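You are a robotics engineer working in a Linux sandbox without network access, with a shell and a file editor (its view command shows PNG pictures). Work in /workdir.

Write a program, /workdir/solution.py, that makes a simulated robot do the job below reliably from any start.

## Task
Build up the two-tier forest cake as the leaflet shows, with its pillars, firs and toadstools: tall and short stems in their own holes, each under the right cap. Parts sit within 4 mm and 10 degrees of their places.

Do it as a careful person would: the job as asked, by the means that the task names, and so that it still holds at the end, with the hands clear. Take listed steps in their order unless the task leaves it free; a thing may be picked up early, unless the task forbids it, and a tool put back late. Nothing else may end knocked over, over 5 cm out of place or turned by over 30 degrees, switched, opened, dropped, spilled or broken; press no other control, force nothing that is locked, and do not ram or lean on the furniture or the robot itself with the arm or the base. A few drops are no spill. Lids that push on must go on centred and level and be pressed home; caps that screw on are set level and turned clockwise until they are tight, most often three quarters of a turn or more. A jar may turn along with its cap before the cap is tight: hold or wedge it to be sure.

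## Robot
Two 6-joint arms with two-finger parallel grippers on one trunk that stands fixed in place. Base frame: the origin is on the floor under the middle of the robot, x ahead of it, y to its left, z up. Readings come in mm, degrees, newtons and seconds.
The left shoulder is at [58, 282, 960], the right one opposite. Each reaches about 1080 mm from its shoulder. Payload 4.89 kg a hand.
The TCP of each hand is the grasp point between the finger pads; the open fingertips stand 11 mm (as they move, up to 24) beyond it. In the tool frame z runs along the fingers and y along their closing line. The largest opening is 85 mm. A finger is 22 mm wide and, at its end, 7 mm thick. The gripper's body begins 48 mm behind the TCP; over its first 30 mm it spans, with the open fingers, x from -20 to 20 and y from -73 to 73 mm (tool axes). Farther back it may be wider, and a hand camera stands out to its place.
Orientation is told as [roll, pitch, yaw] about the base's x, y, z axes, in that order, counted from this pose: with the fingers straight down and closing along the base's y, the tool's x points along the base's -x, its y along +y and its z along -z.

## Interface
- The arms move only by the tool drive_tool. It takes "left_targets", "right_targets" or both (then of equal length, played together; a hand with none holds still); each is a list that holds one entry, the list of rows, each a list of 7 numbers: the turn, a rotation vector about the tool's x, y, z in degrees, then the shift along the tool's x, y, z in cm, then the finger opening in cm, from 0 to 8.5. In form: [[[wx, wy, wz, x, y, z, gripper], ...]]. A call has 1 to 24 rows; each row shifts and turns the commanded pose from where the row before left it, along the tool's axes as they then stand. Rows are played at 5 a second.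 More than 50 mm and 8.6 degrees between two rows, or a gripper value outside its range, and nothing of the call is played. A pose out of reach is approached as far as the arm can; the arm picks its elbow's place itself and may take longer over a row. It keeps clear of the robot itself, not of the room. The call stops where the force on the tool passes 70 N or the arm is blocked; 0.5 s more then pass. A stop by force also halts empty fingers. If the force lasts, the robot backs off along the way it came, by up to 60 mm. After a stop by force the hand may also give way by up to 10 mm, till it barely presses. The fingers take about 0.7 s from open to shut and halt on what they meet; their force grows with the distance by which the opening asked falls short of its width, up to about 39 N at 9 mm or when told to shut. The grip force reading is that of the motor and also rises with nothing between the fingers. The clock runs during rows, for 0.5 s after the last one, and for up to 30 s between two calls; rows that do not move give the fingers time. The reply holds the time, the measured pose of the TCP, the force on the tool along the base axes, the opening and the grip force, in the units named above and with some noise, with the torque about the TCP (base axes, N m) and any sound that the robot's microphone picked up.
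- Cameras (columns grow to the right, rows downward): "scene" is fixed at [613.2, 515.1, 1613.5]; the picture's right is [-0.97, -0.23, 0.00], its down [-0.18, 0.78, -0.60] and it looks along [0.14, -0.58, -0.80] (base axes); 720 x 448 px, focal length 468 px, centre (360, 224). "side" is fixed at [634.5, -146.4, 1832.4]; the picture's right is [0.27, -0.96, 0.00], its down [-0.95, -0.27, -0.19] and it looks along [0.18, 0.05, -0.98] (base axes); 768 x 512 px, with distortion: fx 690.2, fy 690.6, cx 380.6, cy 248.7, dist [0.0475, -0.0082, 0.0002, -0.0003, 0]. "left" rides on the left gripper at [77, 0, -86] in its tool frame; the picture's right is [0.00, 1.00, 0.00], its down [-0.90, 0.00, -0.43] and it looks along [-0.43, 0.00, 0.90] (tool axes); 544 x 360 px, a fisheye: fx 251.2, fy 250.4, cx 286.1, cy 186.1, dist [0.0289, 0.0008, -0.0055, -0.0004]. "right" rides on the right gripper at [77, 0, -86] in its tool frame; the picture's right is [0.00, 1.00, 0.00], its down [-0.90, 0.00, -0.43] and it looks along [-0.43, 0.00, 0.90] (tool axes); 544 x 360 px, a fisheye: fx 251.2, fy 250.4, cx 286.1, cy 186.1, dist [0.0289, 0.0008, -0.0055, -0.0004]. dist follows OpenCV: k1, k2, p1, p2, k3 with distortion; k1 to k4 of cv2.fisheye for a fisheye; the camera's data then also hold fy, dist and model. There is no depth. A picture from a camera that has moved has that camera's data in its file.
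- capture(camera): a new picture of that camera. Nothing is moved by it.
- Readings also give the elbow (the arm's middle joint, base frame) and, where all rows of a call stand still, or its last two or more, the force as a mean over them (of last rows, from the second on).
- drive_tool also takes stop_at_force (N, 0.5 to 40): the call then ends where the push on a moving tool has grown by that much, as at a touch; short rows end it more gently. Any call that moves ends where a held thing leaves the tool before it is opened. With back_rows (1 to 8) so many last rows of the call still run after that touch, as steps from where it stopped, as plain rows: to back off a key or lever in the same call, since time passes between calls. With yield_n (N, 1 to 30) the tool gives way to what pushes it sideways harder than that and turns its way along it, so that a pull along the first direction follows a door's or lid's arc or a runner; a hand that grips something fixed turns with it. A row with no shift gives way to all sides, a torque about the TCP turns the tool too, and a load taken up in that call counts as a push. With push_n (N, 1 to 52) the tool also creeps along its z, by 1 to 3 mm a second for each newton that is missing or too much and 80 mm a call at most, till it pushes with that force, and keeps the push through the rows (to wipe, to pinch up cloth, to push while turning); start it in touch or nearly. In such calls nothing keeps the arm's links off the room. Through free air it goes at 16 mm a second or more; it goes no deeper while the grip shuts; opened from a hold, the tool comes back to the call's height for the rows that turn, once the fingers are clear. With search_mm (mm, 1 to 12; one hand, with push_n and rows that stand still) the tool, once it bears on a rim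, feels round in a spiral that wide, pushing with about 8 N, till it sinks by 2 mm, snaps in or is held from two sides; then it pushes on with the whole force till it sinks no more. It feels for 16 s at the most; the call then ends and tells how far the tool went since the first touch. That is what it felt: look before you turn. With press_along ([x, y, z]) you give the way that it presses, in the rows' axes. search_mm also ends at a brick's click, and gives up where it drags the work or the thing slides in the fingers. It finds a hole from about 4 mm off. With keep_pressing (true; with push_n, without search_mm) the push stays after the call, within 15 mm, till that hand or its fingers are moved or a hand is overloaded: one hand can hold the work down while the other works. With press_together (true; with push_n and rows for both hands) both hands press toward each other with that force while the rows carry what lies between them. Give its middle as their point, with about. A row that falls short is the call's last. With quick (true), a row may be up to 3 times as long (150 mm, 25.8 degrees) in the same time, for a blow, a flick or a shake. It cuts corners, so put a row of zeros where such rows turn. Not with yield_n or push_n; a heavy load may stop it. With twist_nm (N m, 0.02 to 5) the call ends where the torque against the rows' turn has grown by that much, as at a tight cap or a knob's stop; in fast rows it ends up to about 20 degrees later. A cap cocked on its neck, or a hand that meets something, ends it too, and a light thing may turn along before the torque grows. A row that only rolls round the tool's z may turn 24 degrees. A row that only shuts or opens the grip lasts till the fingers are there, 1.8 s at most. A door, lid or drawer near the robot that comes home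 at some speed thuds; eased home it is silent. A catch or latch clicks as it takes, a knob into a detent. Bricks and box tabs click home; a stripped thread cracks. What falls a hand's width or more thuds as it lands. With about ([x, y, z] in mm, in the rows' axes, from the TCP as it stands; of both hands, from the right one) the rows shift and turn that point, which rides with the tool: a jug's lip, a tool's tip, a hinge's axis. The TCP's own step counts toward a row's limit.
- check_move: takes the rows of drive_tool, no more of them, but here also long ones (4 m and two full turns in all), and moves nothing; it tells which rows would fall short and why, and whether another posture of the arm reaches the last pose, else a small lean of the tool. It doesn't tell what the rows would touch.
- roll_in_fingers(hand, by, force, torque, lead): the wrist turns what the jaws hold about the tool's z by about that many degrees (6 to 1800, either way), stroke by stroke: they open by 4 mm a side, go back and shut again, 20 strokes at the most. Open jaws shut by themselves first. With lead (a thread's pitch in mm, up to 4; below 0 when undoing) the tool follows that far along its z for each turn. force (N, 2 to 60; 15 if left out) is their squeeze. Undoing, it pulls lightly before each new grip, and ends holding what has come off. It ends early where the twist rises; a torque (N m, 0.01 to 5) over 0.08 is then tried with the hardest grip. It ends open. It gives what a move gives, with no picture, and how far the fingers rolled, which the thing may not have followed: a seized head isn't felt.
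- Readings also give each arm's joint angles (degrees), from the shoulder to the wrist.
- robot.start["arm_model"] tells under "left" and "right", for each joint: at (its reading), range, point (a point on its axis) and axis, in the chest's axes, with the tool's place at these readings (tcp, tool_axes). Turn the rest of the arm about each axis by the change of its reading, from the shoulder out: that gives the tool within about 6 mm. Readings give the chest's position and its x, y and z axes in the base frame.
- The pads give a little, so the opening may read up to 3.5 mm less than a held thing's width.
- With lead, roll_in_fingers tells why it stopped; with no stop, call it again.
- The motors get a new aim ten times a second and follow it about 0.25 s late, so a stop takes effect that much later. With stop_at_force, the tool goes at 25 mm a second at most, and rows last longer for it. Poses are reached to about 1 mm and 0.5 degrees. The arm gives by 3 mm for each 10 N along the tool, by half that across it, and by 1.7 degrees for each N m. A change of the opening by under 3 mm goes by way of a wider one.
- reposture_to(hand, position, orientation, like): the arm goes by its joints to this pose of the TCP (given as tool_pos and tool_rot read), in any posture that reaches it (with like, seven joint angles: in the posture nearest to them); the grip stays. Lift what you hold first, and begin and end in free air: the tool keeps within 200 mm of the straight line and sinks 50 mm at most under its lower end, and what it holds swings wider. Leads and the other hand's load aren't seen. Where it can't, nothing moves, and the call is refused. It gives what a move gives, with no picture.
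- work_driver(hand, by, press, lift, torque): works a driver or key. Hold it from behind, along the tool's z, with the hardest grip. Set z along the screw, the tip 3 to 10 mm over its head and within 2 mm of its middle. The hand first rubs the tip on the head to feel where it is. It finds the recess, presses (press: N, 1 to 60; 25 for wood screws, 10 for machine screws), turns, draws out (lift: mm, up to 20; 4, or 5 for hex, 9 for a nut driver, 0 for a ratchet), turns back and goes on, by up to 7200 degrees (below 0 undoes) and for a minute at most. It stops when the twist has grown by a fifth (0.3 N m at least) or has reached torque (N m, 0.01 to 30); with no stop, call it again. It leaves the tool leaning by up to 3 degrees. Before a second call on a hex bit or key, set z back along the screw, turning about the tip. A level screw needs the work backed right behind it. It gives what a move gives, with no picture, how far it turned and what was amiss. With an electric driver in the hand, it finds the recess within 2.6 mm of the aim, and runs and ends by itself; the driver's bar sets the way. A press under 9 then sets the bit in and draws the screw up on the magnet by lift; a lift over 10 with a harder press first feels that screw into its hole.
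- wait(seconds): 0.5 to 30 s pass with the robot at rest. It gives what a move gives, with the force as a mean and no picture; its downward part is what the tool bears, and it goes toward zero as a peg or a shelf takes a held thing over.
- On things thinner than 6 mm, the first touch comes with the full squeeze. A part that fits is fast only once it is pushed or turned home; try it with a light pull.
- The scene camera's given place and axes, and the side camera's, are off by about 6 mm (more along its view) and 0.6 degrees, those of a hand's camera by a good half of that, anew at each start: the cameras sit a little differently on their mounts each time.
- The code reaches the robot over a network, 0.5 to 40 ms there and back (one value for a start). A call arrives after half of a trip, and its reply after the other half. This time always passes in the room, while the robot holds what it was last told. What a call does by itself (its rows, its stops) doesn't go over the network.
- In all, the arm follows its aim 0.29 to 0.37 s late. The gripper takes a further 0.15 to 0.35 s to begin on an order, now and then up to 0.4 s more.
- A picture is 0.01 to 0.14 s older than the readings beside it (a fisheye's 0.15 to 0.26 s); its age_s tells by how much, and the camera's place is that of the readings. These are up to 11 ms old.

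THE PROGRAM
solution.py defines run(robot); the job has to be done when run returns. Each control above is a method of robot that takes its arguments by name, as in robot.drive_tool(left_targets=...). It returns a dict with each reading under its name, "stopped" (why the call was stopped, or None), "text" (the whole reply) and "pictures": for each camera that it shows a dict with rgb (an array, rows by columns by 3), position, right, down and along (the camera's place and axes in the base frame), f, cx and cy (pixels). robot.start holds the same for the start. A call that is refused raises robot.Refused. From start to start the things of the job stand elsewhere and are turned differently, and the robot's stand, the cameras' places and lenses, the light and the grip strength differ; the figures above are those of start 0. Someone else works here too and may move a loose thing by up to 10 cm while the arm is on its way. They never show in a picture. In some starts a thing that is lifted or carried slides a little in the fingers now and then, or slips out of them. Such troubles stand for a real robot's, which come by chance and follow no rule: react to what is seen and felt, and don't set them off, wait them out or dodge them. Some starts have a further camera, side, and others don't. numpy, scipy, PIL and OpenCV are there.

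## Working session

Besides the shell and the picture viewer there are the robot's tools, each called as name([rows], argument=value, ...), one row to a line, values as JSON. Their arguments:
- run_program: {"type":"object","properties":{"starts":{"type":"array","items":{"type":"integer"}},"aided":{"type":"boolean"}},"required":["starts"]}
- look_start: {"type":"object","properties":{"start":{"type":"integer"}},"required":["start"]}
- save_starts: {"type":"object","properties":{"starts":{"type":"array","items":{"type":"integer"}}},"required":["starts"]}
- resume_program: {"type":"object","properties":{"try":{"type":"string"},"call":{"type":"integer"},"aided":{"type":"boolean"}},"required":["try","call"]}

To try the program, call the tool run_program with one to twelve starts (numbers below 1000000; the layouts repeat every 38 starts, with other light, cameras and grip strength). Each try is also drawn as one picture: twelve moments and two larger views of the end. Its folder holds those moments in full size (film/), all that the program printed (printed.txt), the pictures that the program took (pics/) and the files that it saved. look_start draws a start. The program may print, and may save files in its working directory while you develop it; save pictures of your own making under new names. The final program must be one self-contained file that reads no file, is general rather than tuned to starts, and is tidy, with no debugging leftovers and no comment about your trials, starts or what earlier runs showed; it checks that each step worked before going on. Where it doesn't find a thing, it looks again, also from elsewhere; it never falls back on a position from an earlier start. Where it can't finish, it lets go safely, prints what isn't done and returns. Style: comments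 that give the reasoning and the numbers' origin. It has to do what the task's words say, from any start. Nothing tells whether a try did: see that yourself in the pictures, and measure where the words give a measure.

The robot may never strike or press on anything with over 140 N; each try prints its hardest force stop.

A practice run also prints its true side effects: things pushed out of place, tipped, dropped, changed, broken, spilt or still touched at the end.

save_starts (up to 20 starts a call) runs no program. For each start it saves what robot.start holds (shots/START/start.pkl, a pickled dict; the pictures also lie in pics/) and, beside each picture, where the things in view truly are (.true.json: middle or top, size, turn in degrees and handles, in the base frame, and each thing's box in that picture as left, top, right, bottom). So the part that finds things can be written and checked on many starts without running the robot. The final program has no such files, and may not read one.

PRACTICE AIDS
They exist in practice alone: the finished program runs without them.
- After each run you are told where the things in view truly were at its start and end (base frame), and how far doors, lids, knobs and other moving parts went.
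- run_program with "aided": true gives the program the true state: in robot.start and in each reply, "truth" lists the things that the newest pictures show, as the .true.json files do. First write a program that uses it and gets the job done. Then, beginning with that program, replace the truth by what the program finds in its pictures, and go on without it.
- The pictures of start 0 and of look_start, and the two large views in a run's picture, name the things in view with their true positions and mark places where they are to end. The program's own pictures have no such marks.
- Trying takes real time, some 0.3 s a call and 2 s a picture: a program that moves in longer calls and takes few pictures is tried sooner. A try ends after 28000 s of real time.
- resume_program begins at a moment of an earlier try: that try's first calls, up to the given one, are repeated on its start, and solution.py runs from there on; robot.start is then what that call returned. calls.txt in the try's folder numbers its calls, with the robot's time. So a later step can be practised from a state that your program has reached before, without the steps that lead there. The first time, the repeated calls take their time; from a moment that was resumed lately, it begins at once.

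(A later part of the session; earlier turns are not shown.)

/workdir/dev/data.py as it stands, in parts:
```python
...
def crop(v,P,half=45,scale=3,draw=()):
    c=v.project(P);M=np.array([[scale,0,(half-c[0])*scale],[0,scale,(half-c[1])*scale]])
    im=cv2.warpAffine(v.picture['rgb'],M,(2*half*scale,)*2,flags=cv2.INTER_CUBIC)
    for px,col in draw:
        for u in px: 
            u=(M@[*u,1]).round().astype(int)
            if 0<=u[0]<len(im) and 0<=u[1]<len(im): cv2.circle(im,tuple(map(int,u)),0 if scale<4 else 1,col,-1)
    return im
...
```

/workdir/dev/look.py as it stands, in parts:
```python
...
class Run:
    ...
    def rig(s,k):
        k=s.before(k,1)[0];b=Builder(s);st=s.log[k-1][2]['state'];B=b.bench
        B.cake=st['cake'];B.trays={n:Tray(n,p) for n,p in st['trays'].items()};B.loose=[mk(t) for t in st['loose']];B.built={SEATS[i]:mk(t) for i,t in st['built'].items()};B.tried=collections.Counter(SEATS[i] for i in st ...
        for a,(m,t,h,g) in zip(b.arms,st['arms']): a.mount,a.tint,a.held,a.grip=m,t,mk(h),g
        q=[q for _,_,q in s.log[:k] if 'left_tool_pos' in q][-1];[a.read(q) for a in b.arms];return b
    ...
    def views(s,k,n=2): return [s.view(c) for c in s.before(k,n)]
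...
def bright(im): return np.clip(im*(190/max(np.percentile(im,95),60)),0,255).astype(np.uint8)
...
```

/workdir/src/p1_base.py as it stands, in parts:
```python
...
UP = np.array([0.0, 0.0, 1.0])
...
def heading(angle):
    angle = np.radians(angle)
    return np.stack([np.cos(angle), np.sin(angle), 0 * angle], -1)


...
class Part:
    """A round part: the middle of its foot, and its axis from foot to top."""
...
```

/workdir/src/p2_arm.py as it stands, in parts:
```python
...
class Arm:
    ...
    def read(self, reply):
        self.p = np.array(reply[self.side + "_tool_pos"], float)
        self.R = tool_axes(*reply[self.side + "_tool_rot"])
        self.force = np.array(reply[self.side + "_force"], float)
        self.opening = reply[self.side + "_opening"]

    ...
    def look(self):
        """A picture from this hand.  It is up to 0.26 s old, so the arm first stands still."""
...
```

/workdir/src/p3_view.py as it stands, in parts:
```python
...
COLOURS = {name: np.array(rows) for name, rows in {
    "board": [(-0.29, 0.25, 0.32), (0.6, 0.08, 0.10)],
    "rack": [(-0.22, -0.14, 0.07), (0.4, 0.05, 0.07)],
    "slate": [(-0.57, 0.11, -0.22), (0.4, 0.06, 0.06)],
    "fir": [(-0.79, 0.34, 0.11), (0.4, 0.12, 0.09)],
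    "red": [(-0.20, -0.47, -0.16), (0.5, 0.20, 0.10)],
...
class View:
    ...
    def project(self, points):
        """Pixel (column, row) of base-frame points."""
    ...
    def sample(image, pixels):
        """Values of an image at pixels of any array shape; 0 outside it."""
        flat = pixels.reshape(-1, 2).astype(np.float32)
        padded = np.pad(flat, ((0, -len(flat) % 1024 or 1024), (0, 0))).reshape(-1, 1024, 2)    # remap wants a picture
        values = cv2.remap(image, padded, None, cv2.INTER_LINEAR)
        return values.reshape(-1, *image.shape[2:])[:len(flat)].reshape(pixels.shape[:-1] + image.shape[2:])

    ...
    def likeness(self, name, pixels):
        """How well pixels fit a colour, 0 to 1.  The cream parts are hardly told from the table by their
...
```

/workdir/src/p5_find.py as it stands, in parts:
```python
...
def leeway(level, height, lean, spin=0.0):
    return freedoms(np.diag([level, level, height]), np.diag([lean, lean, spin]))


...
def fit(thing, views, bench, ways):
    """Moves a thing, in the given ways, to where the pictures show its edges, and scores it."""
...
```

```bash
cd /workdir; for s in 162 217; do echo == $s; grep -v '^$' runs/023_start$s/printed.txt | cut -c1-220 | tail -24; done; sed -n 260,342p src/p5_find.py; ls runs/023_start162/pics/*.png | tail -4
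```

```text
== 162
[  89   147]   gauge d [-1.3 -0.4 -0.3] ang 0.3 sc 0.57 sight 1.7 eye [-61 179 -18]
[  93   152] meet None
[  94   154] width 42.0 [2.  1.2 0.3]
[ 112   196] left upturned red [ 684.5 -176.2  761.7]
[ 125   217] stock cake [812.1  14.4 270.1] built 0 loose 19 missing {'red': 1}
[ 125   217] found []
Traceback (most recent call last):
  File "solution.py", line 2191, in run
    try: _run(r)
         ~~~~^^^
  File "solution.py", line 2214, in _run
    b.pick(part,plan);arm=_invert(b,plan.arm)
    ~~~~~~^^^^^^^^^^^
  File "solution.py", line 1744, in pick
    self.grasp(part, plan)
    ~~~~~~~~~~^^^^^^^^^^^^
  File "solution.py", line 2172, in g
    c=before(self,*a,**k) if before else None
      ~~~~~~^^^^^^^^^^^^^
  File "solution.py", line 2181, in <lambda>
    _wrap(Builder,'grasp',lambda s,p,pl:say('PICK',_d(p),pl.arm.side[0],_g(pl.grip),f'cost {pl.cost:.0f}'),lambda s,r,c,p,pl:say(f'  got d {pl.arm.origin.middle-p.middle} sc {pl.arm.origin.score:.2f} open {pl.arm.opening
                                                         ^^^^^^^^^^^
AttributeError: 'NoneType' object has no attribute 'side'
calls 125 pics 29 cpu 22 MB 289
== 217
[  89   145]   gauge d [-0.7  0.2  0.5] ang 11.6 sc 0.64 sight 1.6 eye [-127  114   74]
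[  94   152] meet None
[  95   154] width 42.8 [-1.7  1.4  0.1]
[ 111   193] left upturned red [937.  372.9 761.7]
[ 121   209] stock cake [852.9 -37.9 268.4] built 0 loose 19 missing {'red': 1}
[ 121   209] found []
Traceback (most recent call last):
  File "solution.py", line 2191, in run
    try: _run(r)
         ~~~~^^^
  File "solution.py", line 2214, in _run
    b.pick(part,plan);arm=_invert(b,plan.arm)
    ~~~~~~^^^^^^^^^^^
  File "solution.py", line 1744, in pick
    self.grasp(part, plan)
    ~~~~~~~~~~^^^^^^^^^^^^
  File "solution.py", line 2172, in g
    c=before(self,*a,**k) if before else None
      ~~~~~~^^^^^^^^^^^^^
  File "solution.py", line 2181, in <lambda>
    _wrap(Builder,'grasp',lambda s,p,pl:say('PICK',_d(p),pl.arm.side[0],_g(pl.grip),f'cost {pl.cost:.0f}'),lambda s,r,c,p,pl:say(f'  got d {pl.arm.origin.middle-p.middle} sc {pl.arm.origin.score:.2f} open {pl.arm.opening
                                                         ^^^^^^^^^^^
AttributeError: 'NoneType' object has no attribute 'side'
calls 121 pics 29 cpu 20 MB 285

def at_rest(guess, part, bench):
    """The nearest poses in which a part, fitted from a guess, can stay by itself."""
    floor = bench.floor(part.middle[None])[0]
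    if guess.lean < 20 and not -7 < guess.foot[2] - floor < 12:     # in a hole or on a pin
        return [guess]
    if part.kind in CAPS and part.lean < 90:    # at an edge, a few millimetres decide whether it tips over
        return distinct([sitting(part.kind, part.middle + shift, bench) for shift in [0, *4 * heading(np.arange(0, 360, 90))]])
    if part.kind in CAPS:
        return [Part(part.kind, [*part.middle[:2], floor + part.length], -UP)]
    if part.lean < 20:
        return [Part(part.kind, [*part.middle[:2], floor])]
    return [lying(part.kind, part.middle, unit(part.axis * [1, 1, 0]), bench)]


def hole_guesses(kind, bench):
    """Poses that a part would have in the rack, or built in.  Where it went missing, it may also lean
    with just the tip of its peg caught in a hole."""
    holes = [(on_table(bench.cake, seat.mouth), seat.depth) for seat in SEATS if seat.kind == kind and bench.tried[seat]]
    if kind in RACK_KINDS and "rack" in bench.trays:
        holes += [(mouth, rack_depth(kind)) for mouth in on_table(bench.trays["rack"].pose, RACK_MOUTHS)]
    for mouth, depth in holes:
        yield Part(kind, mouth - depth * UP)
        if kind in RACK_KINDS and bench.last_seen is not None and norm((mouth - bench.last_seen)[:2]) < 40:
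            for way, lean in itertools.product(heading(np.arange(0, 360, 30)), (25, 50)):
                axis = turn(lean * way) @ UP
                yield Part(kind, mouth - 4 * axis, axis)


def colour_guesses(kind, count, views, bench, middle, half):
    """Poses for a part wherever its colour shows at the height at which it would if it stood or lay there."""
    size, colour = 2.5, kind if kind in COLOURS else "spot"
    floor, patch = level_grid(middle, half, size, 0.0), level_grid((0, 0), (70, 70), size, 0.0)
    floor[..., 2] = bench.floor(floor)
    length, radius = OUTLINE[kind][-1, 0], OUTLINE[kind][:, 1].max()
    height, spread = (10.0, radius) if kind in CAPS else {"fir": (38.0, 10.0), "tier": (96.0, 7.0)}.get(kind, (length - 2, 4.0))
    image = colour_map(views, colour, floor + UP * height)
    if kind in ("short", "tall"):   # much glints like a stem's pin, but little of that has a cream flank and a shadow below
        shadow = cv2.dilate(colour_map(views, "shadow", floor), np.ones((3, 3), np.uint8))
        image = np.sqrt(image * shadow) * colour_map(views, "cream", floor + UP * length / 2)
    for at, _ in peaks(image, [disc(spread, size, 30)], count):
        yield sitting(kind, floor[at], bench) if kind in CAPS else Part(kind, floor[at])
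        if kind in CAPS:
            yield Part(kind, floor[at] + length * UP, -UP)
    if kind in SLATE_KINDS:
        return
    extent = 22.0 if kind == "fir" else length / 2      # only a fir's crown is green
    ways = heading(np.arange(0, 180.0, 15))
    shapes = [((abs(patch @ way) < extent) & (abs(patch @ np.cross(UP, way)) < 0.75 * radius)).astype(np.float32) for way in ways]
    for (at, k), sign in itertools.product(peaks(colour_map(views, colour, floor + UP * 11), shapes, count), (1, -1)):
        # Near a step in the floor, a little more to the front or back makes for quite another slope.
        yield from distinct([lying(kind, floor[at] + shift * ways[k], sign * ways[k], bench) for shift in (0, -9, 9)])


def confirm(guess, views, bench, known=False):
    """A guess, fitted to the pictures, or None if they do not bear it out.  True parts score from 0.3
    upward, and mere chance up to 0.2.  Less colour is asked of a part that is known to have been there."""
    views = facing(views, guess.middle, 6)
    if not known and colour_fit(guess, views, bench) < 0.15:
        return None
    match = Match(guess, views[:4], bench)
    step, score = match.scatter(usual_leeway(guess), 1.5)
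    if score < 0.06 and not known:
        return None
    part = fit(match.shifted(step), views, bench, usual_leeway(guess))
    # Edges leave a part's height and lean in doubt, so a pose of rest wins unless it fits clearly worse.
    resting = max((fit(pose, views, bench, 0.3 * usual_leeway(pose)) for pose in at_rest(guess, part, bench)), key=lambda pose: pose.score)
    part = resting if resting.score > 0.85 * part.score else part
    core = part.at(np.linspace(0.1 if part.lean > 65 else 0.7, 0.9, 9) * part.length)
    possible = np.all(core[:, 2] >= bench.floor(core)) and bench.within_table(part.middle, 0.0)
    return part if possible and part.score > 0.24 and colour_fit(part, views, bench) > (0.08 if known else 0.25) else None


def find_parts(kinds, views, bench, middle, half):
    """Looks for the missing parts of some kinds, in holes and then in a stretch of the table.  The best
    fits are taken first, as a part also half fits guesses of other kinds at its place."""
    for in_holes in (True, False):
        guesses = [guess for kind, count in bench.missing().items() if kind in kinds for guess in (
            hole_guesses(kind, bench) if in_holes else colour_guesses(kind, count + 6, views, bench, middle, half))]
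        found = [confirm(guess, views, bench) for guess in guesses if not any(map(guess.overlaps, bench.parts()))]
        for part in sorted(filter(None, found), key=lambda part: -part.score):
            if bench.missing()[part.kind] and not any(map(part.overlaps, bench.parts())):
                bench.add(part)
runs/023_start162/pics/130_right.png
runs/023_start162/pics/144_right.png
runs/023_start162/pics/147_right.png
runs/023_start162/pics/150_right.png
```

```bash
cd /workdir && cat > dev/t4.py <<'E'
exec(open('/workdir/dev/look.py').read())
rows=[]
for d,foot in (('023_start162',[684,-175,761]),('023_start217',[937,373,761])):
    r=Run(d);vs=r.views(len(r.log),3);B=r.rig(len(r.log)).bench
    P=Part('red',foot,-UP)
    F=fit(P,vs,B,leeway(4,2,8));print(F.foot,F.axis,F.score,F.sight)
    rows.append(np.hstack([bright(crop(v,P.middle,50,4)) for v in vs]))
    for v in vs:
        pts=F.foot+heading(np.arange(0,360,30))*14
        print(np.median(v.sample(v.log,v.project(pts)),axis=0)-v.tint,{n:round(float(v.likeness(n,v.project(pts)).mean()),2) for n in COLOURS})
cv2.imwrite('v/a.png',np.vstack(rows)[...,::-1])
E
python3 dev/t4.py; sed -n 1,130p src/p3_view.py; sed -n 1,94p src/p5_find.py
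```

```text
[ 684.01 -174.72  761.08] [-0.    0.01 -1.  ] 0.6411278088481076 3.0
[0.14 0.23 0.37] {'board': 0.0, 'rack': 0.0, 'slate': 0.04, 'fir': 0.0, 'red': 0.01, 'yellow': 0.0, 'brown': 0.0, 'cream': 0.43, 'white': 0.97}
[0.24 0.33 0.47] {'board': 0.0, 'rack': 0.0, 'slate': 0.03, 'fir': 0.0, 'red': 0.01, 'yellow': 0.0, 'brown': 0.0, 'cream': 0.31, 'white': 0.85}
[0.2  0.29 0.43] {'board': 0.0, 'rack': 0.0, 'slate': 0.04, 'fir': 0.0, 'red': 0.01, 'yellow': 0.0, 'brown': 0.0, 'cream': 0.31, 'white': 0.88}
[936.65 377.59 761.3 ] [-0.01 -0.   -1.  ] 0.6585337250416001 3.0
[0.24 0.33 0.44] {'board': 0.0, 'rack': 0.0, 'slate': 0.02, 'fir': 0.0, 'red': 0.01, 'yellow': 0.0, 'brown': 0.0, 'cream': 0.45, 'white': 0.95}
[0.25 0.34 0.45] {'board': 0.0, 'rack': 0.0, 'slate': 0.01, 'fir': 0.0, 'red': 0.01, 'yellow': 0.0, 'brown': 0.0, 'cream': 0.45, 'white': 0.93}
[0.28 0.38 0.5 ] {'board': 0.0, 'rack': 0.0, 'slate': 0.01, 'fir': 0.0, 'red': 0.01, 'yellow': 0.0, 'brown': 0.0, 'cream': 0.42, 'white': 0.92}
# ---------------------------------------------------------------------------------------------
# Pictures
# ---------------------------------------------------------------------------------------------
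# Colours as brightness, green over red and green over blue (logarithms, counted from the table's
# colour), and how far each strays with the shade; read off the parts in close-up pictures.
COLOURS = {name: np.array(rows) for name, rows in {
    "board": [(-0.29, 0.25, 0.32), (0.6, 0.08, 0.10)],
    "rack": [(-0.22, -0.14, 0.07), (0.4, 0.05, 0.07)],
    "slate": [(-0.57, 0.11, -0.22), (0.4, 0.06, 0.06)],
    "fir": [(-0.79, 0.34, 0.11), (0.4, 0.12, 0.09)],
    "red": [(-0.20, -0.47, -0.16), (0.5, 0.20, 0.10)],
    "yellow": [(-0.10, -0.07, 0.41), (0.5, 0.08, 0.14)],
    "brown": [(-0.33, -0.165, -0.03), (0.35, 0.06, 0.07)],
    "cream": [(0.0, 0.03, -0.02), (0.6, 0.08, 0.12)],       # the table, and the flank of an upright stem
    "white": [(0.2, 0.08, -0.13), (0.5, 0.09, 0.11)],       # the same flank when it faces the light
}.items()}


class View:
    """A picture with its camera."""

    def __init__(self, picture, mount=np.zeros(6), tint=None):
        self.picture = picture
        self.tint = tint    # the table's colour as this camera shows it
        # Logarithms make an edge as strong in shadow as in light; the 12 keeps the grain of black down.
        self.log = np.log(cv2.GaussianBlur(picture["rgb"].astype(np.float32), (0, 0), 0.7) + 12.0)
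        self.free = np.ones(self.log.shape[:2], np.uint8)       # 1 where the picture shows the scene
        if picture.get("model") == "fisheye":
            rows, columns = np.indices(self.free.shape)
            self.free[np.hypot(columns - picture["cx"], rows - picture["cy"]) > 1.1 * picture["f"]] = 0
        left, _, right = np.linalg.svd(np.stack([picture[k] for k in ("right", "down", "along")], 1))
        self.given_axes = left @ right
        self.remount(mount)
        self.hands = []     # (boxes, place, axes) of the hands, which may hide things
        self.load = None    # and a part that one of them holds
        self.maps = {}

    def retint(self, tint):
        self.tint, self.maps = tint, {}

    def remount(self, mount):
        self.eye = self.picture["position"] + self.given_axes @ mount[:3]
        self.axes = self.given_axes @ turn(mount[3:])

    def project(self, points):
        """Pixel (column, row) of base-frame points."""
        camera = self.picture
        x, y, z = np.moveaxis((points - self.eye) @ self.axes, -1, 0)
        if camera.get("model") == "fisheye":
            radius = np.hypot(x, y) + 1e-9
            angle = np.arctan2(radius, z)
            scale = angle * np.polyval([*camera["dist"][::-1], 1.0], np.minimum(angle, 1.5) ** 2) / radius
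        else:
            scale = 1 / np.maximum(z, 1.0)
            if "dist" in camera:    # the tangential terms stay far below a pixel
                scale = scale * np.polyval([*camera["dist"][1::-1], 1.0], np.minimum((x * x + y * y) * scale ** 2, 2))
        return np.stack([camera["cx"] + camera["f"] * x * scale,
                         camera["cy"] + camera.get("fy", camera["f"]) * y * scale], -1)

    @staticmethod
    def sample(image, pixels):
        """Values of an image at pixels of any array shape; 0 outside it."""
        flat = pixels.reshape(-1, 2).astype(np.float32)
        padded = np.pad(flat, ((0, -len(flat) % 1024 or 1024), (0, 0))).reshape(-1, 1024, 2)    # remap wants a picture
        values = cv2.remap(image, padded, None, cv2.INTER_LINEAR)
        return values.reshape(-1, *image.shape[2:])[:len(flat)].reshape(pixels.shape[:-1] + image.shape[2:])

    def shows(self, pixels):
        return self.sample(self.free, pixels) > 0

    def likeness(self, name, pixels):
        """How well pixels fit a colour, 0 to 1.  The cream parts are hardly told from the table by their
        colour, but what faces upward on them is whiter: "spot" marks such small patches, and "shadow"
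        small dark ones."""
        if name not in self.maps:
            window = (disc(11, 1, 11) > 0.5).astype(np.uint8)
            if name == "spot":
                raised = cv2.morphologyEx(self.log[..., 2], cv2.MORPH_TOPHAT, window)
                bluer = (self.log[..., 2] - self.log[..., 0]) - (self.tint[2] - self.tint[0])
                fits = np.clip(raised / 0.2 - 0.15, 0, 1) * np.clip(bluer / 0.08 - 0.9, 0, 1)
            elif name == "shadow":
                fits = np.clip(cv2.morphologyEx(self.log.mean(axis=2), cv2.MORPH_BLACKHAT, window) / 0.3, 0, 1)
            else:
                colour = (self.log - self.tint) @ np.array([[1 / 3, -1, 0], [1 / 3, 1, 1], [1 / 3, 0, -1]])
                mean, spread = COLOURS[name]
                fits = np.exp(-0.5 * np.sum(((colour - mean) / spread) ** 2, axis=2))
            self.maps[name] = np.rint(255 * fits).astype(np.uint8)
        return self.sample(self.maps[name], pixels) / 255

    def grey(self):
        return self.picture["rgb"].mean(axis=2, dtype=np.float32)

    def edge_field(self):
        """Each pixel's edge as a vector at twice its normal's angle, so that dark-to-light and
        light-to-dark count alike.  Faint edges reach nearly the same length, 1, as strong ones."""
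        gx, gy = (cv2.Sobel(self.log, -1, *order, scale=1 / 8) for order in ((1, 0), (0, 1)))
        field = np.stack([dot(gx, gx) - dot(gy, gy), 2 * dot(gx, gy)], -1)
        strength = norm(field)
        floor = 4 * np.percentile(strength[self.free > 0], 30) + 1e-4       # keeps the grain down
        return (field / (cv2.dilate(strength, np.ones((3, 3), np.uint8)) + floor)[..., None]).astype(np.float32)

    def behind_hands(self, points):
        hidden = [boxes_block(boxes + np.array([-1, 1] * 3), p, R, self.eye, points) for boxes, p, R in self.hands]
        return np.any(hidden + ([self.load.blocks(self.eye, points)] if self.load else []), axis=0)

    def hide_hand(self, arm):
        """Marks where the camera's own hand covers the picture."""
        for box in hand_boxes(arm.opening)[:IN_SIGHT]:
            points = box_points(box + 0.7 * np.array([-1, 1] * 3), 20.0) @ arm.R.T + arm.p
            points = points[(points - self.eye) @ self.axes[:, 2] > 5]
            if len(points) > 2:
                cv2.fillConvexPoly(self.free, cv2.convexHull(self.project(points).round().astype(np.int32)), 0)

    def flat(self, image, middle, half, size):
        """An image laid out on the level plane round a point, at size mm a cell (rows along x, columns
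        along y), and where that is in sight."""
        x, y = [np.arange(-round(h / size), round(h / size) + 1) * size for h in np.broadcast_to(half, 2)]
        pixels = self.project(middle + np.stack(np.broadcast_arrays(x[:, None], y, 0.0), -1))
        return self.sample(image, pixels), self.shows(pixels)


def disc(radius, size, half):
    """A square of cells, half mm to each side, that holds 1 within a radius and 0 outside it."""
    steps = np.arange(-round(half / size), round(half / size) + 1) * size
    return np.clip((radius - np.hypot(steps[:, None], steps)) / size + 0.5, 0, 1).astype(np.float32)


def hole_map(view, middle, half, radius, size):
# ---------------------------------------------------------------------------------------------
# Finding things
# ---------------------------------------------------------------------------------------------
OFFSETS = np.arange(-14.0, 14.1, 0.5)       # pixels across an expected edge at which it is looked for
SCATTER = np.random.default_rng(0).normal(size=(400, 6))


def freedoms(shifts=(), turns=()):
    """The ways a thing may be off, as rows of a shift and a turn, each of the size to be expected."""
    return np.array([[*shift, 0, 0, 0] for shift in shifts] + [[0, 0, 0, *spin] for spin in turns], float)


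def leeway(level, height, lean, spin=0.0):
    return freedoms(np.diag([level, level, height]), np.diag([lean, lean, spin]))


class Match:
    """A thing's edges laid over pictures.  For each point of them that is in sight: how much there is
    an edge at each offset across it, and how far it shifts as the thing moves."""

    def __init__(self, thing, views, bench, without=()):
        self.thing = thing
        profiles, slopes, weights, rims = [np.zeros((0, len(OFFSETS)))], [np.zeros((0, 6))], [[]], [[]]
        self.sight = 0.0        # how many whole sights of the thing the views add up to
        for view in views:
            points, directions = thing.edges(view.eye)
            count = len(points)
            keep = view.shows(view.project(points)) & ~view.behind_hands(points)
            points, directions = points[keep], directions[keep]
            keep = ~bench.hidden(view.eye, points, without)
            points, directions = points[keep], directions[keep]
            if len(points) < 8:
                continue
            pixels = view.project(points)
            jacobian = view.project(points[:, None] + np.eye(3)) - pixels[:, None]
            along = np.einsum("nk,nkj->nj", directions, jacobian)
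            normal = unit(along[:, ::-1] * [1, -1])
            doubled = np.stack([normal[:, 0] ** 2 - normal[:, 1] ** 2, 2 * normal[:, 0] * normal[:, 1]], -1)
            field = view.sample(view.edge_field, pixels[:, None] + OFFSETS[:, None] * normal[:, None])
            profiles.append(dot(field, doubled[:, None]))
            slope = dot(jacobian, normal[:, None])
            slopes.append(np.hstack([slope, np.radians(np.cross(points - thing.middle, slope))]))
            weights.append(np.minimum(norm(along), 1.5))        # by the edge's length in the picture
            rims.append(abs(directions @ thing.axis) < 0.01)
            self.sight += len(points) / count
        self.profiles, self.slopes, self.weights = np.vstack(profiles), np.vstack(slopes), np.concatenate(weights)
        self.rims = np.concatenate(rims)
        self.score = self.rate(self.profiles[:, abs(OFFSETS) < 0.6].max(axis=1))

    def rate(self, found):
        """A score from 0 to 1.  Rims and flanks both have to fit, as any long edge would do for a flank."""
        overall = self.weights @ found / (self.weights.sum() + 10)
        rims, flanks = ((weights @ found + 10 * overall) / (weights.sum() + 10)
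                        for weights in (self.weights * self.rims, self.weights * (1 - self.rims)))
        return np.sqrt(np.maximum(rims, 0) * np.maximum(flanks, 0))

    def shifted(self, step):
        rotation = turn(step[3:])
        return self.thing.moved(rotation, self.thing.middle - rotation @ self.thing.middle + step[:3])

    def scatter(self, ways, blur):
        """The best of many trial steps, and its score."""
        trials = SCATTER[:, :len(ways)] * np.linspace(0, 1.1, len(SCATTER))[:, None] ** 0.5
        index = np.rint((self.slopes @ (trials @ ways).T - OFFSETS[0]) * 2).astype(int).clip(0, len(OFFSETS) - 1)
        profiles = gaussian_filter1d(self.profiles.clip(-0.2), 2 * blur, axis=1)    # shading must not outvote a thin edge
        scores = self.rate(np.take_along_axis(profiles, index, axis=1))
        best = np.argmax(scores - 0.003 * dot(trials, trials))
        return trials[best] @ ways, scores[best]

    def polish(self, ways, so_far):
        """The step that draws each point to the edge beside it, by least squares.  Edges are seen to
        about a pixel, and neighbouring points err together, so that each counts for a tenth."""
        slopes, x = self.slopes @ ways.T, np.zeros(len(ways))
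        so_far = so_far @ np.linalg.pinv(ways)
        for width in (1.6, 1.6, 1.2, 1.2, 0.9, 0.9, 0.9, 0.9):
            pull = self.profiles.clip(0) ** 2 * np.exp(-0.5 * ((OFFSETS - (slopes @ x)[:, None]) / width) ** 2)
            mass = pull.sum(axis=1) + 1e-9
            weighted = slopes.T * (0.3 * self.weights * mass / (mass + 1))
            x = np.linalg.solve(weighted @ slopes + np.eye(len(ways)), weighted @ (pull @ OFFSETS / mass) - so_far)
        return x @ ways


def fit(thing, views, bench, ways):
    """Moves a thing, in the given ways, to where the pictures show its edges, and scores it."""
    without, total = [thing], np.zeros(6)
    for stage in range(4):
        match = Match(thing, views, bench, without)
        step = match.scatter(ways / (1 + 2 * stage), 1.5 - 0.7 * stage)[0] if stage < 2 else match.polish(ways, total)
        thing, total = match.shifted(step), total + step
    match = Match(thing, views, bench, without)
    thing.score, thing.sight = match.score, match.sight
    return thing
```

View /workdir/v/a.png

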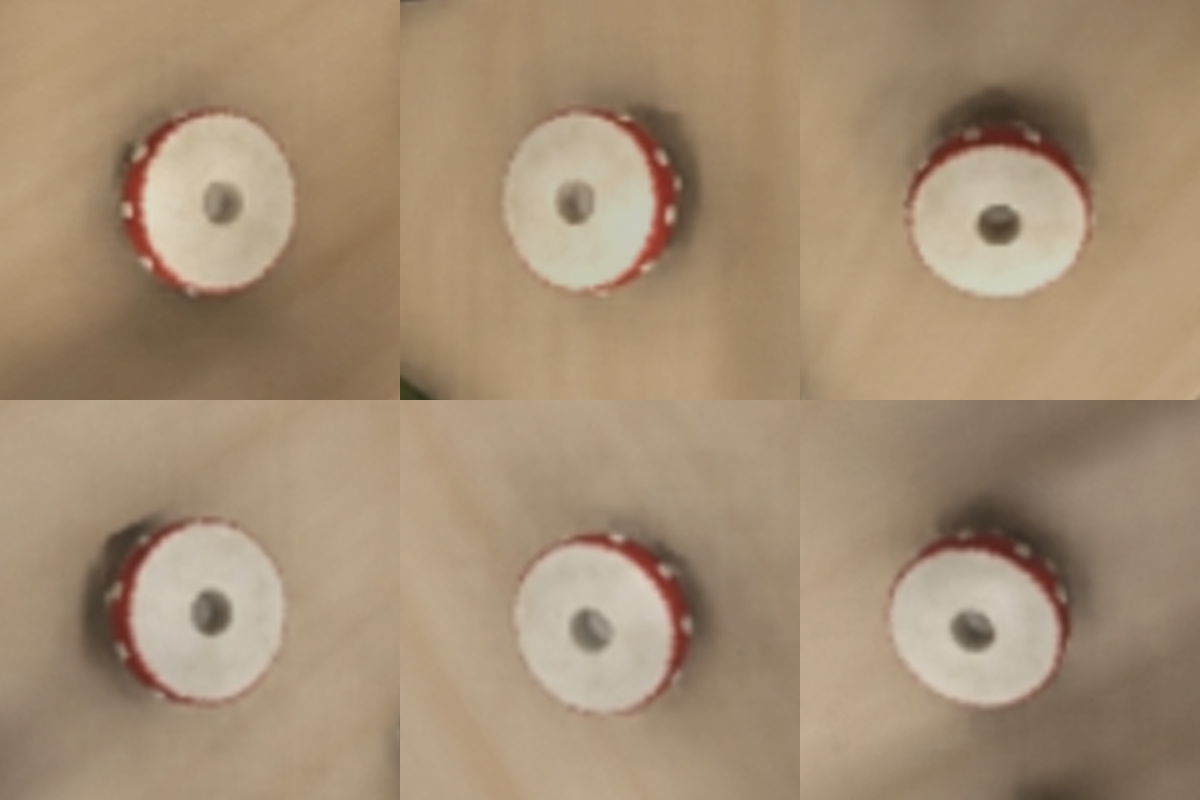

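```bash
cd /workdir && sed -n 60,230p src/p1_base.py
```

```text
def polar(radius, angle, z):
    return np.array([radius * np.cos(np.radians(angle)), radius * np.sin(np.radians(angle)), z])


class Seat:
    """The place of one part: its foot in the cake's frame, how deep it goes in, and the seats it rests on."""

    def __init__(self, kind, mouth, bases=()):
        self.kind, self.mouth, self.bases = kind, np.array(mouth, float), bases
        self.depth = PILLAR_DEPTH if kind == "pillar" else PIN if kind in CAPS else PEG
        self.foot = self.mouth - self.depth * UP

    def capped(self, colour):
        return Seat(colour, self.foot + OUTLINE[self.kind][-1, 0] * UP, [self])


# The leaflet's steps 2 to 7, with the places of its view from above (x to the right, y toward the
# pillars).  Within a step, a place that the others would wall in comes first.
PILLARS = [Seat("pillar", corner + [0, 30, CAKE_TOP]) for corner in SQUARE]
STEMS = [Seat("short", polar(128, 230, BOARD_TOP)),
         Seat("short", polar(81, 248, CAKE_TOP)), Seat("short", polar(81, 292, CAKE_TOP)),
         Seat("tall", polar(81, 204, CAKE_TOP)), Seat("tall", polar(81, 336, CAKE_TOP))]
FIRS = [Seat("fir", polar(128, angle, BOARD_TOP)) for angle in (162, 194, 322, 358)]
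TIER = Seat("tier", [0, 30, PILLARS[0].foot[2] + OUTLINE["pillar"][-1, 0]], PILLARS)
STEPS = [PILLARS, STEMS, [stem.capped(colour) for stem, colour in zip(STEMS, ("brown", "yellow", "brown", "red", "yellow"))],
         FIRS, [TIER], [TIER.capped("red")]]
SEATS = [seat for step in STEPS for seat in step]
STOCK = collections.Counter(seat.kind for seat in SEATS)
RACK_MOUTHS = np.array([(x, y, RACK_TOP) for x in (-75, -25, 25, 75) for y in (-75, -25, 25, 75)])


def hole_radius(kind):
    return WIDE_HOLE if kind == "pillar" else SMALL_HOLE


def rack_depth(kind):
    return 24.0 if kind == "pillar" else PEG


CAKE_HOLES = [(seat.mouth, hole_radius(seat.kind)) for seat in PILLARS + STEMS + FIRS]


class Trouble(Exception):
    """A step did not work out; the message says what was seen or felt."""


class Stuck(Exception):
    """The job cannot be finished."""


# ---------------------------------------------------------------------------------------------
# Geometry
# ---------------------------------------------------------------------------------------------
def norm(v):
    return np.linalg.norm(v, axis=-1)


def unit(v):
    return v / (norm(v)[..., None] + 1e-12)


def dot(a, b):
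    return np.sum(a * b, axis=-1)


def turn(vector):
    """Matrix of a rotation vector (or of many)."""
    return Rotation.from_rotvec(np.array(vector, float), degrees=True).as_matrix()


def turn_vector(matrix):
    return Rotation.from_matrix(matrix).as_rotvec(degrees=True)


def angle_between(a, b):
    return np.degrees(np.arctan2(norm(np.cross(a, b)), dot(a, b)))


def swing(a, b):
    """The least rotation that takes direction a to direction b."""
    return turn(unit(np.cross(a, b)) * angle_between(a, b))


def across(axis):
    """Two directions at right angles to an axis and to each other."""
    first = unit(np.cross(axis, UP if abs(axis[2]) < 0.9 else [1.0, 0.0, 0.0]))
    return first, np.cross(axis, first)


def heading(angle):
    angle = np.radians(angle)
    return np.stack([np.cos(angle), np.sin(angle), 0 * angle], -1)


def bearing(v):
    return np.degrees(np.arctan2(v[..., 1], v[..., 0]))


def wrap(angle, period=360.0):
    return (angle + period / 2) % period - period / 2


def tool_axes(roll, pitch, yaw):
    """The tool's axes (columns) for an orientation as the robot tells it."""
    angles = np.stack(np.broadcast_arrays(roll, pitch, yaw), -1).astype(float)
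    return Rotation.from_euler("xyz", angles, degrees=True).as_matrix() @ np.diag([-1.0, 1.0, -1.0])


def combinations(*ranges):
    """Every combination of the ranges' values, as one flat array for each range."""
    return [grid.ravel().astype(float) for grid in np.meshgrid(*ranges, indexing="ij")]


def on_table(pose, points):
    """Base-frame places of points of a flat-lying body whose pose is (x, y, yaw)."""
    return np.asarray(points, float) @ turn(UP * pose[2]).T + [pose[0], pose[1], 0.0]


def boxes_block(boxes, origin, axes, eye, points):
    """Which lines from an eye to points pass through boxes (x0, x1, y0, y1, z0, z1) of some frame."""
    start, way = (eye - origin) @ axes, (points - eye) @ axes + 1e-9
    crossings = (boxes.reshape(-1, 3, 2) - start[:, None]) / way[:, None, :, None]
    first, last = crossings.min(axis=3).max(axis=2), crossings.max(axis=3).min(axis=2)
    return np.any(np.maximum(first, 0.0) < np.minimum(last, 1.0), axis=1)


class Part:
    """A round part: the middle of its foot, and its axis from foot to top."""

    def __init__(self, kind, foot, axis=UP):
        self.kind, self.foot, self.axis = kind, np.array(foot, float), np.array(axis, float)
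        self.outline = OUTLINE[kind]
        self.length = self.outline[-1, 0]
        self.score = 0.0    # how well the pictures bore this pose out, 0 to 1

    def at(self, height):
        return self.foot + np.multiply.outer(height, self.axis)

    def radius(self, height):
        return np.interp(height, *self.outline.T, left=-1.0, right=-1.0)

    def moved(self, rotation, shift):
        return Part(self.kind, rotation @ self.foot + shift, rotation @ self.axis)

    def rings(self, spacing=4.0, count=12):
        """Rings of points all over the surface."""
        heights = np.union1d(self.outline[:, 0], np.arange(self.outline[0, 0], self.length, spacing))
        spokes = heading(np.arange(count) * 360.0 / count)[:, :2] @ np.array(across(self.axis))
        return self.at(heights)[:, None] + self.radius(heights)[:, None, None] * spokes

    def blocks(self, eye, points):
        """Which lines from an eye to points pass through the part.  Each stretch of the outline is a
        cone, inside which a quadratic in the line's parameter is negative."""
        start, way = eye - self.foot, points - eye
        height, rise = start @ self.axis, (way @ self.axis)[:, None] + 1e-9
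        start, way = start - height * self.axis, way - rise * self.axis
        heights, radii = self.outline.T
        slope = np.diff(radii) / np.diff(heights)
        crossings = (heights - height) / rise
        first = np.maximum(np.minimum(crossings[:, :-1], crossings[:, 1:]), 0.0)
        last = np.minimum(np.maximum(crossings[:, :-1], crossings[:, 1:]), 1.0)
        radius, growth = radii[:-1] + slope * (height - heights[:-1]), slope * rise
        a, b = dot(way, way)[:, None] - growth ** 2, (way @ start)[:, None] - radius * growth
        t = np.stack([first, last, np.clip(-b / (a + 1e-12), first, last)])
        return np.any(((a * t + 2 * b) * t + start @ start < radius ** 2) & (first < last), axis=(0, 2))

    def edges(self, eye, spacing=2.0):
        """Points on the edges that an eye sees of the part, and the edges' directions."""
        height = (eye - self.foot) @ self.axis
        toward = eye - self.at(height)
        front = unit(toward + 1e-6 * across(self.axis)[0])
```

```bash
cd /workdir && sed -n 1,59p src/p1_base.py; sed -n 230,319p src/p1_base.py; sed -n 1,119p src/p4_bench.py
```

```text
"""Builds the two-tier forest cake of the leaflet.

Both hand cameras are first calibrated on the holes of the cake.  Then every part goes the same way:
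it is found, a grip is planned that has room at both ends of the trip, it is picked up, its seat in
the fingers is measured with both hand cameras, it is lowered into its place by touch, and it is
looked at there.  Lengths are in mm, angles in degrees, places in the robot's base frame.
"""
import collections
import functools
import itertools

import cv2
import numpy as np
from scipy.ndimage import gaussian_filter1d, grey_dilation, map_coordinates, maximum_filter1d
from scipy.optimize import least_squares
from scipy.spatial import cKDTree
from scipy.spatial.transform import Rotation, Slerp

# ---------------------------------------------------------------------------------------------
# The kit.  Sizes were measured in rectified close-up pictures and by touch.
# ---------------------------------------------------------------------------------------------
UP = np.array([0.0, 0.0, 1.0])
TABLE = 740.0
BOARD_TOP, BOARD_RADIUS = TABLE + 15.8, 150.0
CAKE_TOP, CAKE_RADIUS = TABLE + 80.9, 102.0
RACK_TOP = TABLE + 28.0
TRAYS = {"rack": ((100.0, 100.0), RACK_TOP), "slate": ((95.0, 65.0), TABLE + 8.0)}     # half sizes, top
PEG = 12.0                  # length of the peg under a stem, a fir or the tier
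PIN = 8.0                   # length of the pin on a stem, which a cap takes in
PILLAR_DEPTH = 63.0         # how far a pillar sinks into the cake
SMALL_HOLE, WIDE_HOLE = 4.6, 8.8    # radii
SQUARE = 28.0 * np.array([[1, 1, 0], [1, -1, 0], [-1, 1, 0], [-1, -1, 0.0]])      # of the pillars, and of the tier's pegs


def dome(radius, height):
    """Outline of a cap; all three kinds are this one shape, scaled."""
    return np.array([(0, 0.935), (0.1, 0.975), (0.3, 1), (0.47, 0.99), (0.67, 0.89), (0.89, 0.58), (0.96, 0.3), (1, 0.02)]) * (height, radius)


# Every part is round: its outline as (height over its foot, radius).
PEG_OUTLINE = [(0, 2.0), (3.5, 3.8), (PEG, 3.9)]
OUTLINE = {kind: np.array(rows, float) for kind, rows in {
    "pillar": [(0, 7.8), (115, 7.8)],
    "short": PEG_OUTLINE + [(12.01, 7.3), (18, 7.7), (34, 6.2), (34.01, 4), (39, 4), (42, 2.2)],
    "tall": PEG_OUTLINE + [(12.01, 8.2), (17.5, 8.8), (57, 6.3), (57.01, 4), (62, 4), (65, 2.2)],
    "fir": PEG_OUTLINE + [(12.01, 6.5), (24.5, 6), (24.51, 14.4), (31.4, 14.5), (43.4, 10.3), (43.41, 12.4),
                          (58.3, 6.5), (58.31, 8.9), (78.7, 0.5)],
    "red": dome(20.8, 20.7),
    "yellow": dome(15.5, 22.0),
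    "brown": dome(17.5, 20.3),
    "cake": [(0, BOARD_RADIUS), (BOARD_TOP - TABLE, BOARD_RADIUS), (BOARD_TOP - TABLE + 0.01, CAKE_RADIUS),
             (CAKE_TOP - TABLE, CAKE_RADIUS)],
    "tier": [(12.5, 62.8), (15.5, 62.8), (15.51, 48.3), (57.8, 47.7), (57.81, 7.8), (94, 7.8), (94.01, 4), (99, 4), (102, 2.2)],
    "peg": PEG_OUTLINE,     # under the tier
}.items()}
CAPS = ("red", "yellow", "brown")
RACK_KINDS, SLATE_KINDS = ("pillar", "tall", "short", "fir"), CAPS + ("tier",)


        front = unit(toward + 1e-6 * across(self.axis)[0])
        side = np.cross(self.axis, front)
        closed = np.vstack([[self.outline[0, 0], 0], self.outline, [self.length, 0]])
        runs = np.diff(closed, axis=0)
        lengths, slants = norm(runs), unit(runs)
        facing = slants[:, ::-1] * [-1, 1]      # each stretch's normal, along the axis and outward

        # On the flanks, where the surface runs along the line of sight.
        stretch = np.repeat(np.arange(len(runs)), np.round(lengths / spacing).astype(int))
        share = (np.arange(len(stretch)) - np.searchsorted(stretch, stretch) + 0.5) / np.bincount(stretch)[stretch]
        flank = closed[stretch] + share[:, None] * runs[stretch]
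        cosine = dot(flank - [height, 0], facing[stretch]) / (facing[stretch, 1] * norm(toward) + 1e-9)
        keep = np.tile(np.flatnonzero(abs(cosine) < 1), 2)
        flank_angle = np.arccos(cosine[keep]) * np.repeat([1, -1], len(keep) // 2)

        # On the rims: all round where they are sharp, else where only one of their faces is seen.
        counts = np.ceil(2 * np.pi * self.outline[:, 1] / spacing).astype(int)
        rim = np.repeat(np.arange(len(counts)), counts)
        rim_angle = 2 * np.pi * (np.arange(len(rim)) - np.searchsorted(rim, rim)) / counts[rim]
        sight = np.stack([height + 0 * rim, norm(toward) * np.cos(rim_angle)], -1) - self.outline[rim]
        lower, upper = facing[rim], facing[rim + 1]
        edge = (dot(lower, upper) < 0.7) | (dot(sight, lower) * dot(sight, upper) < 0)

        angle = np.r_[flank_angle, rim_angle[edge]][:, None]
        spokes = np.cos(angle) * front + np.sin(angle) * side
        points, normals = (v[:, :1] * self.axis + v[:, 1:] * spokes for v in (
            np.vstack([flank[keep], self.outline[rim[edge]]]), np.vstack([facing[stretch[keep]], unit(lower + upper)[edge]])))
        directions = np.cross(self.axis, spokes)
        directions[:len(keep)] = np.cross(normals, directions)[:len(keep)]
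        seen = ~self.blocks(eye, self.foot + points + 0.3 * normals)
        return self.foot + points[seen], directions[seen]

    def overlaps(self, other):
        mine, theirs = (np.linspace(part.outline[0, 0], part.length, 12) for part in (self, other))
        return np.any(norm(self.at(mine)[:, None] - other.at(theirs)) < 0.6 * (self.radius(mine)[:, None] + other.radius(theirs)))

    @property
    def middle(self):
        return self.at(self.length / 2)

    @property
    def lean(self):
        return angle_between(self.axis, UP)

    @property
    def upturned(self):
        """Whether it is a cap that lies on its dome."""
        return self.kind in CAPS and self.axis[2] < 0


class Tier(Part):
    """The small tier once its pegs are known.  A side of their square runs along spoke."""

    def __init__(self, foot, axis, spoke):
        super().__init__("tier", foot, axis)
        self.spoke = unit(spoke - dot(spoke, axis) * axis)

    def moved(self, rotation, shift):
        return Tier(rotation @ self.foot + shift, rotation @ self.axis, rotation @ self.spoke)

    def edges(self, eye, spacing=6.0):
        """The pegs' edges get many more points than their length, since only they show the turn."""
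        feet = self.foot + SQUARE[:, :2] @ [self.spoke, np.cross(self.axis, self.spoke)]
        points, directions = map(np.vstack, zip(*[Part("peg", foot, self.axis).edges(eye, 0.8) for foot in feet]))
        seen = ~self.blocks(eye, points - 0.3 * self.axis)
        return [np.vstack(pair) for pair in zip(super().edges(eye, spacing), (points[seen], directions[seen]))]


class Tray:
    """The rack or the slate: a flat box on the table."""

    def __init__(self, kind, pose):
        self.kind, self.pose = kind, np.array(pose, float)
        self.half, self.top = TRAYS[kind]
        self.middle, self.axis = np.array([*self.pose[:2], self.top]), UP
        self.score = 0.0

    def moved(self, rotation, shift):
        return Tray(self.kind, [*(rotation @ self.middle + shift)[:2], self.pose[2] + bearing(rotation[:, 0])])

    def blocks(self, eye, points):
        box = np.r_[np.outer(self.half, [-1, 1]).ravel(), TABLE - self.top, -0.5]
        return boxes_block(box, self.middle, turn(UP * self.pose[2]), eye, points)

    def edges(self, eye, spacing=6.0):
        """Points on the rim of its top, and the rim's direction."""
        corners = on_table(self.pose, [[x * self.half[0], y * self.half[1], self.top]
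                                       for x, y in ((1, 1), (-1, 1), (-1, -1), (1, -1), (1, 1))])
        sides = [np.linspace(a, b, int(norm(b - a) / spacing)) for a, b in zip(corners, corners[1:])]
        return np.vstack([side[1:-1] for side in sides]), unit(np.vstack([side[2:] - side[1:-1] for side in sides]))
# ---------------------------------------------------------------------------------------------
# What stands on the table
# ---------------------------------------------------------------------------------------------
CELL = 1.5
CORNER = np.array([450.0, -900.0])      # of the grid of heights, which covers what the arms reach
GRID = np.stack(np.indices((640, 1200)), -1) * CELL + CORNER
MARGINS = (1.5, 3.0, 4.5, 7.5, 12.0, 18.0)


def cells(points):
    index = ((points[..., :2] - CORNER) / CELL + 0.5).astype(np.int32)
    return index[..., 0].clip(0, GRID.shape[0] - 1), index[..., 1].clip(0, GRID.shape[1] - 1)


class Relief:
    """The height of everything on the table, widened by each of the margins.  The hand comes and
    goes straight up and down, so a pose is free if all of the hand is above the relief."""

    def __init__(self, heights):
        # How high the middle of a link's ball has to stay is worked out on cells 4 times as wide.
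        coarse = heights.reshape(len(heights) // 4, 4, -1, 4).max(axis=(1, 3))
        aside = (4 * CELL * np.hypot(*np.indices((21, 21)) - 10) - 10.0).clip(0, LINK_RADIUS)
        self.for_balls = grey_dilation(coarse, footprint=aside < LINK_RADIUS,
                                       structure=np.sqrt(LINK_RADIUS ** 2 - aside ** 2)).repeat(4, 0).repeat(4, 1)
        self.levels = []
        for step in np.diff(MARGINS, prepend=0.0):
            heights = cv2.dilate(heights, (disc(step, CELL, step) > 0.2).astype(np.uint8))
            self.levels.append(heights)

    def clearance(self, balls):
        return np.min(balls[..., 2] - self.for_balls[cells(balls)], axis=-1)

    def room(self, fingers, rest, balls):
        """How much room the arm has, from 0 (none) to 4.  The fingers, whose place is known best, get
        by with the smaller margins, and with none under their tips."""
        at_fingers, at_rest, clearance = cells(fingers), cells(rest), self.clearance(balls)
        return sum(np.all(fingers[..., 2] > self.levels[k][at_fingers], axis=-1) & (clearance > MARGINS[k + 2])
                   & np.all(rest[..., 2] > self.levels[k + 2][at_rest] + MARGINS[k + 2], axis=-1) for k in range(4))

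    def lift(self, points, balls):
        """How far an arm has to rise to clear everything by the widest margin."""
        return np.maximum(np.max(self.levels[-1][cells(points)] - points[..., 2], axis=-1), -self.clearance(balls)) + MARGINS[-1]


class Bench:
    """The things of the job, as far as they have been found."""

    def __init__(self):
        self.cake = None        # its pose: x, y, yaw
        self.trays = {}         # by kind
        self.table = np.outer([-1, 1], [np.inf, np.inf])        # its least and greatest x and y
        self.loose = []         # parts that are still to be built in
        self.built = {}         # the others, by their seat
        self.tried = collections.Counter()      # how often a part has been brought to each seat
        self.known = np.zeros(GRID.shape[:2], bool)     # where any of these things has stood
        self.last_seen = None   # where a part went missing
        self.surveyed = False

    def parts(self, without=()):
        return [part for part in self.loose + list(self.built.values()) if part not in without]

    def missing(self):
        return STOCK - collections.Counter(part.kind for part in self.parts())

    def open_holes(self):
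        return [hole for hole, seat in zip(CAKE_HOLES, PILLARS + STEMS + FIRS) if seat not in self.built]

    def add(self, part):
        """Books a part as built in if it sits in a seat, else as loose.  At a seat's depth it can only be
        in the hole or on the pin, whatever the pictures make of the last millimetres sideways.  What
        comes out the same after a second try is held to the task's own 4 mm and 10 degrees."""
        for seat in SEATS:
            foot = on_table(self.cake, seat.foot)
            aside, (height, lean) = norm((part.foot - foot)[:2]), (2.5, 8.0) if self.tried[seat] < 2 else (4.0, 10.0)
            if seat.kind == part.kind and aside < 8.0 and abs(part.foot[2] - foot[2]) < height and part.lean < lean:
                self.built[seat] = part if aside < 3.0 else Part(part.kind, foot)
                return
        self.loose.append(part)

    def remove(self, part):
        self.loose = [other for other in self.loose if other is not part]
        self.built = {seat: other for seat, other in self.built.items() if other is not part}

    def move_cake(self, pose):
        """What is built in goes along."""
        rotation = turn(UP * (pose[2] - self.cake[2]))
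        shift = np.append(pose[:2], 0) - rotation @ np.append(self.cake[:2], 0)
        self.cake, self.built = pose, {seat: part.moved(rotation, shift) for seat, part in self.built.items()}

    def within_table(self, points, margin):
        return np.all((points[..., :2] > self.table[0] + margin) & (points[..., :2] < self.table[1] - margin))

    def floor(self, points):
        """The height of the surface that a thing would rest on at these places."""
        x, y = points[..., 0], points[..., 1]
        height = np.full(x.shape, TABLE, np.float32)
        for tray in self.trays.values():
            c, s, _ = heading(tray.pose[2])
            u, v = x - tray.pose[0], y - tray.pose[1]
            height[(abs(c * u + s * v) < tray.half[0]) & (abs(c * v - s * u) < tray.half[1])] = tray.top
        if self.cake is not None:
            distance = np.hypot(x - self.cake[0], y - self.cake[1])
            height[distance < BOARD_RADIUS] = BOARD_TOP
            height[distance < CAKE_RADIUS] = CAKE_TOP
        return height

    def hidden(self, eye, points, without=()):
        """Which points something on the table hides from an eye."""
        hidden = np.zeros(len(points), bool)
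        for part in self.parts(without) + [Part("cake", [*self.cake[:2], TABLE - 0.5])]:
            # Only a part near the lines of sight needs the full test.
            reach = np.hypot(part.length / 2, part.outline[:, 1].max())
            if len(points) and norm(np.cross(unit(points - eye), part.middle - eye)).min() < reach:
                hidden |= part.blocks(eye, points)
        for tray in self.trays.values():
            hidden |= tray.blocks(eye, points)
        return hidden

    def relief(self, without=()):
```

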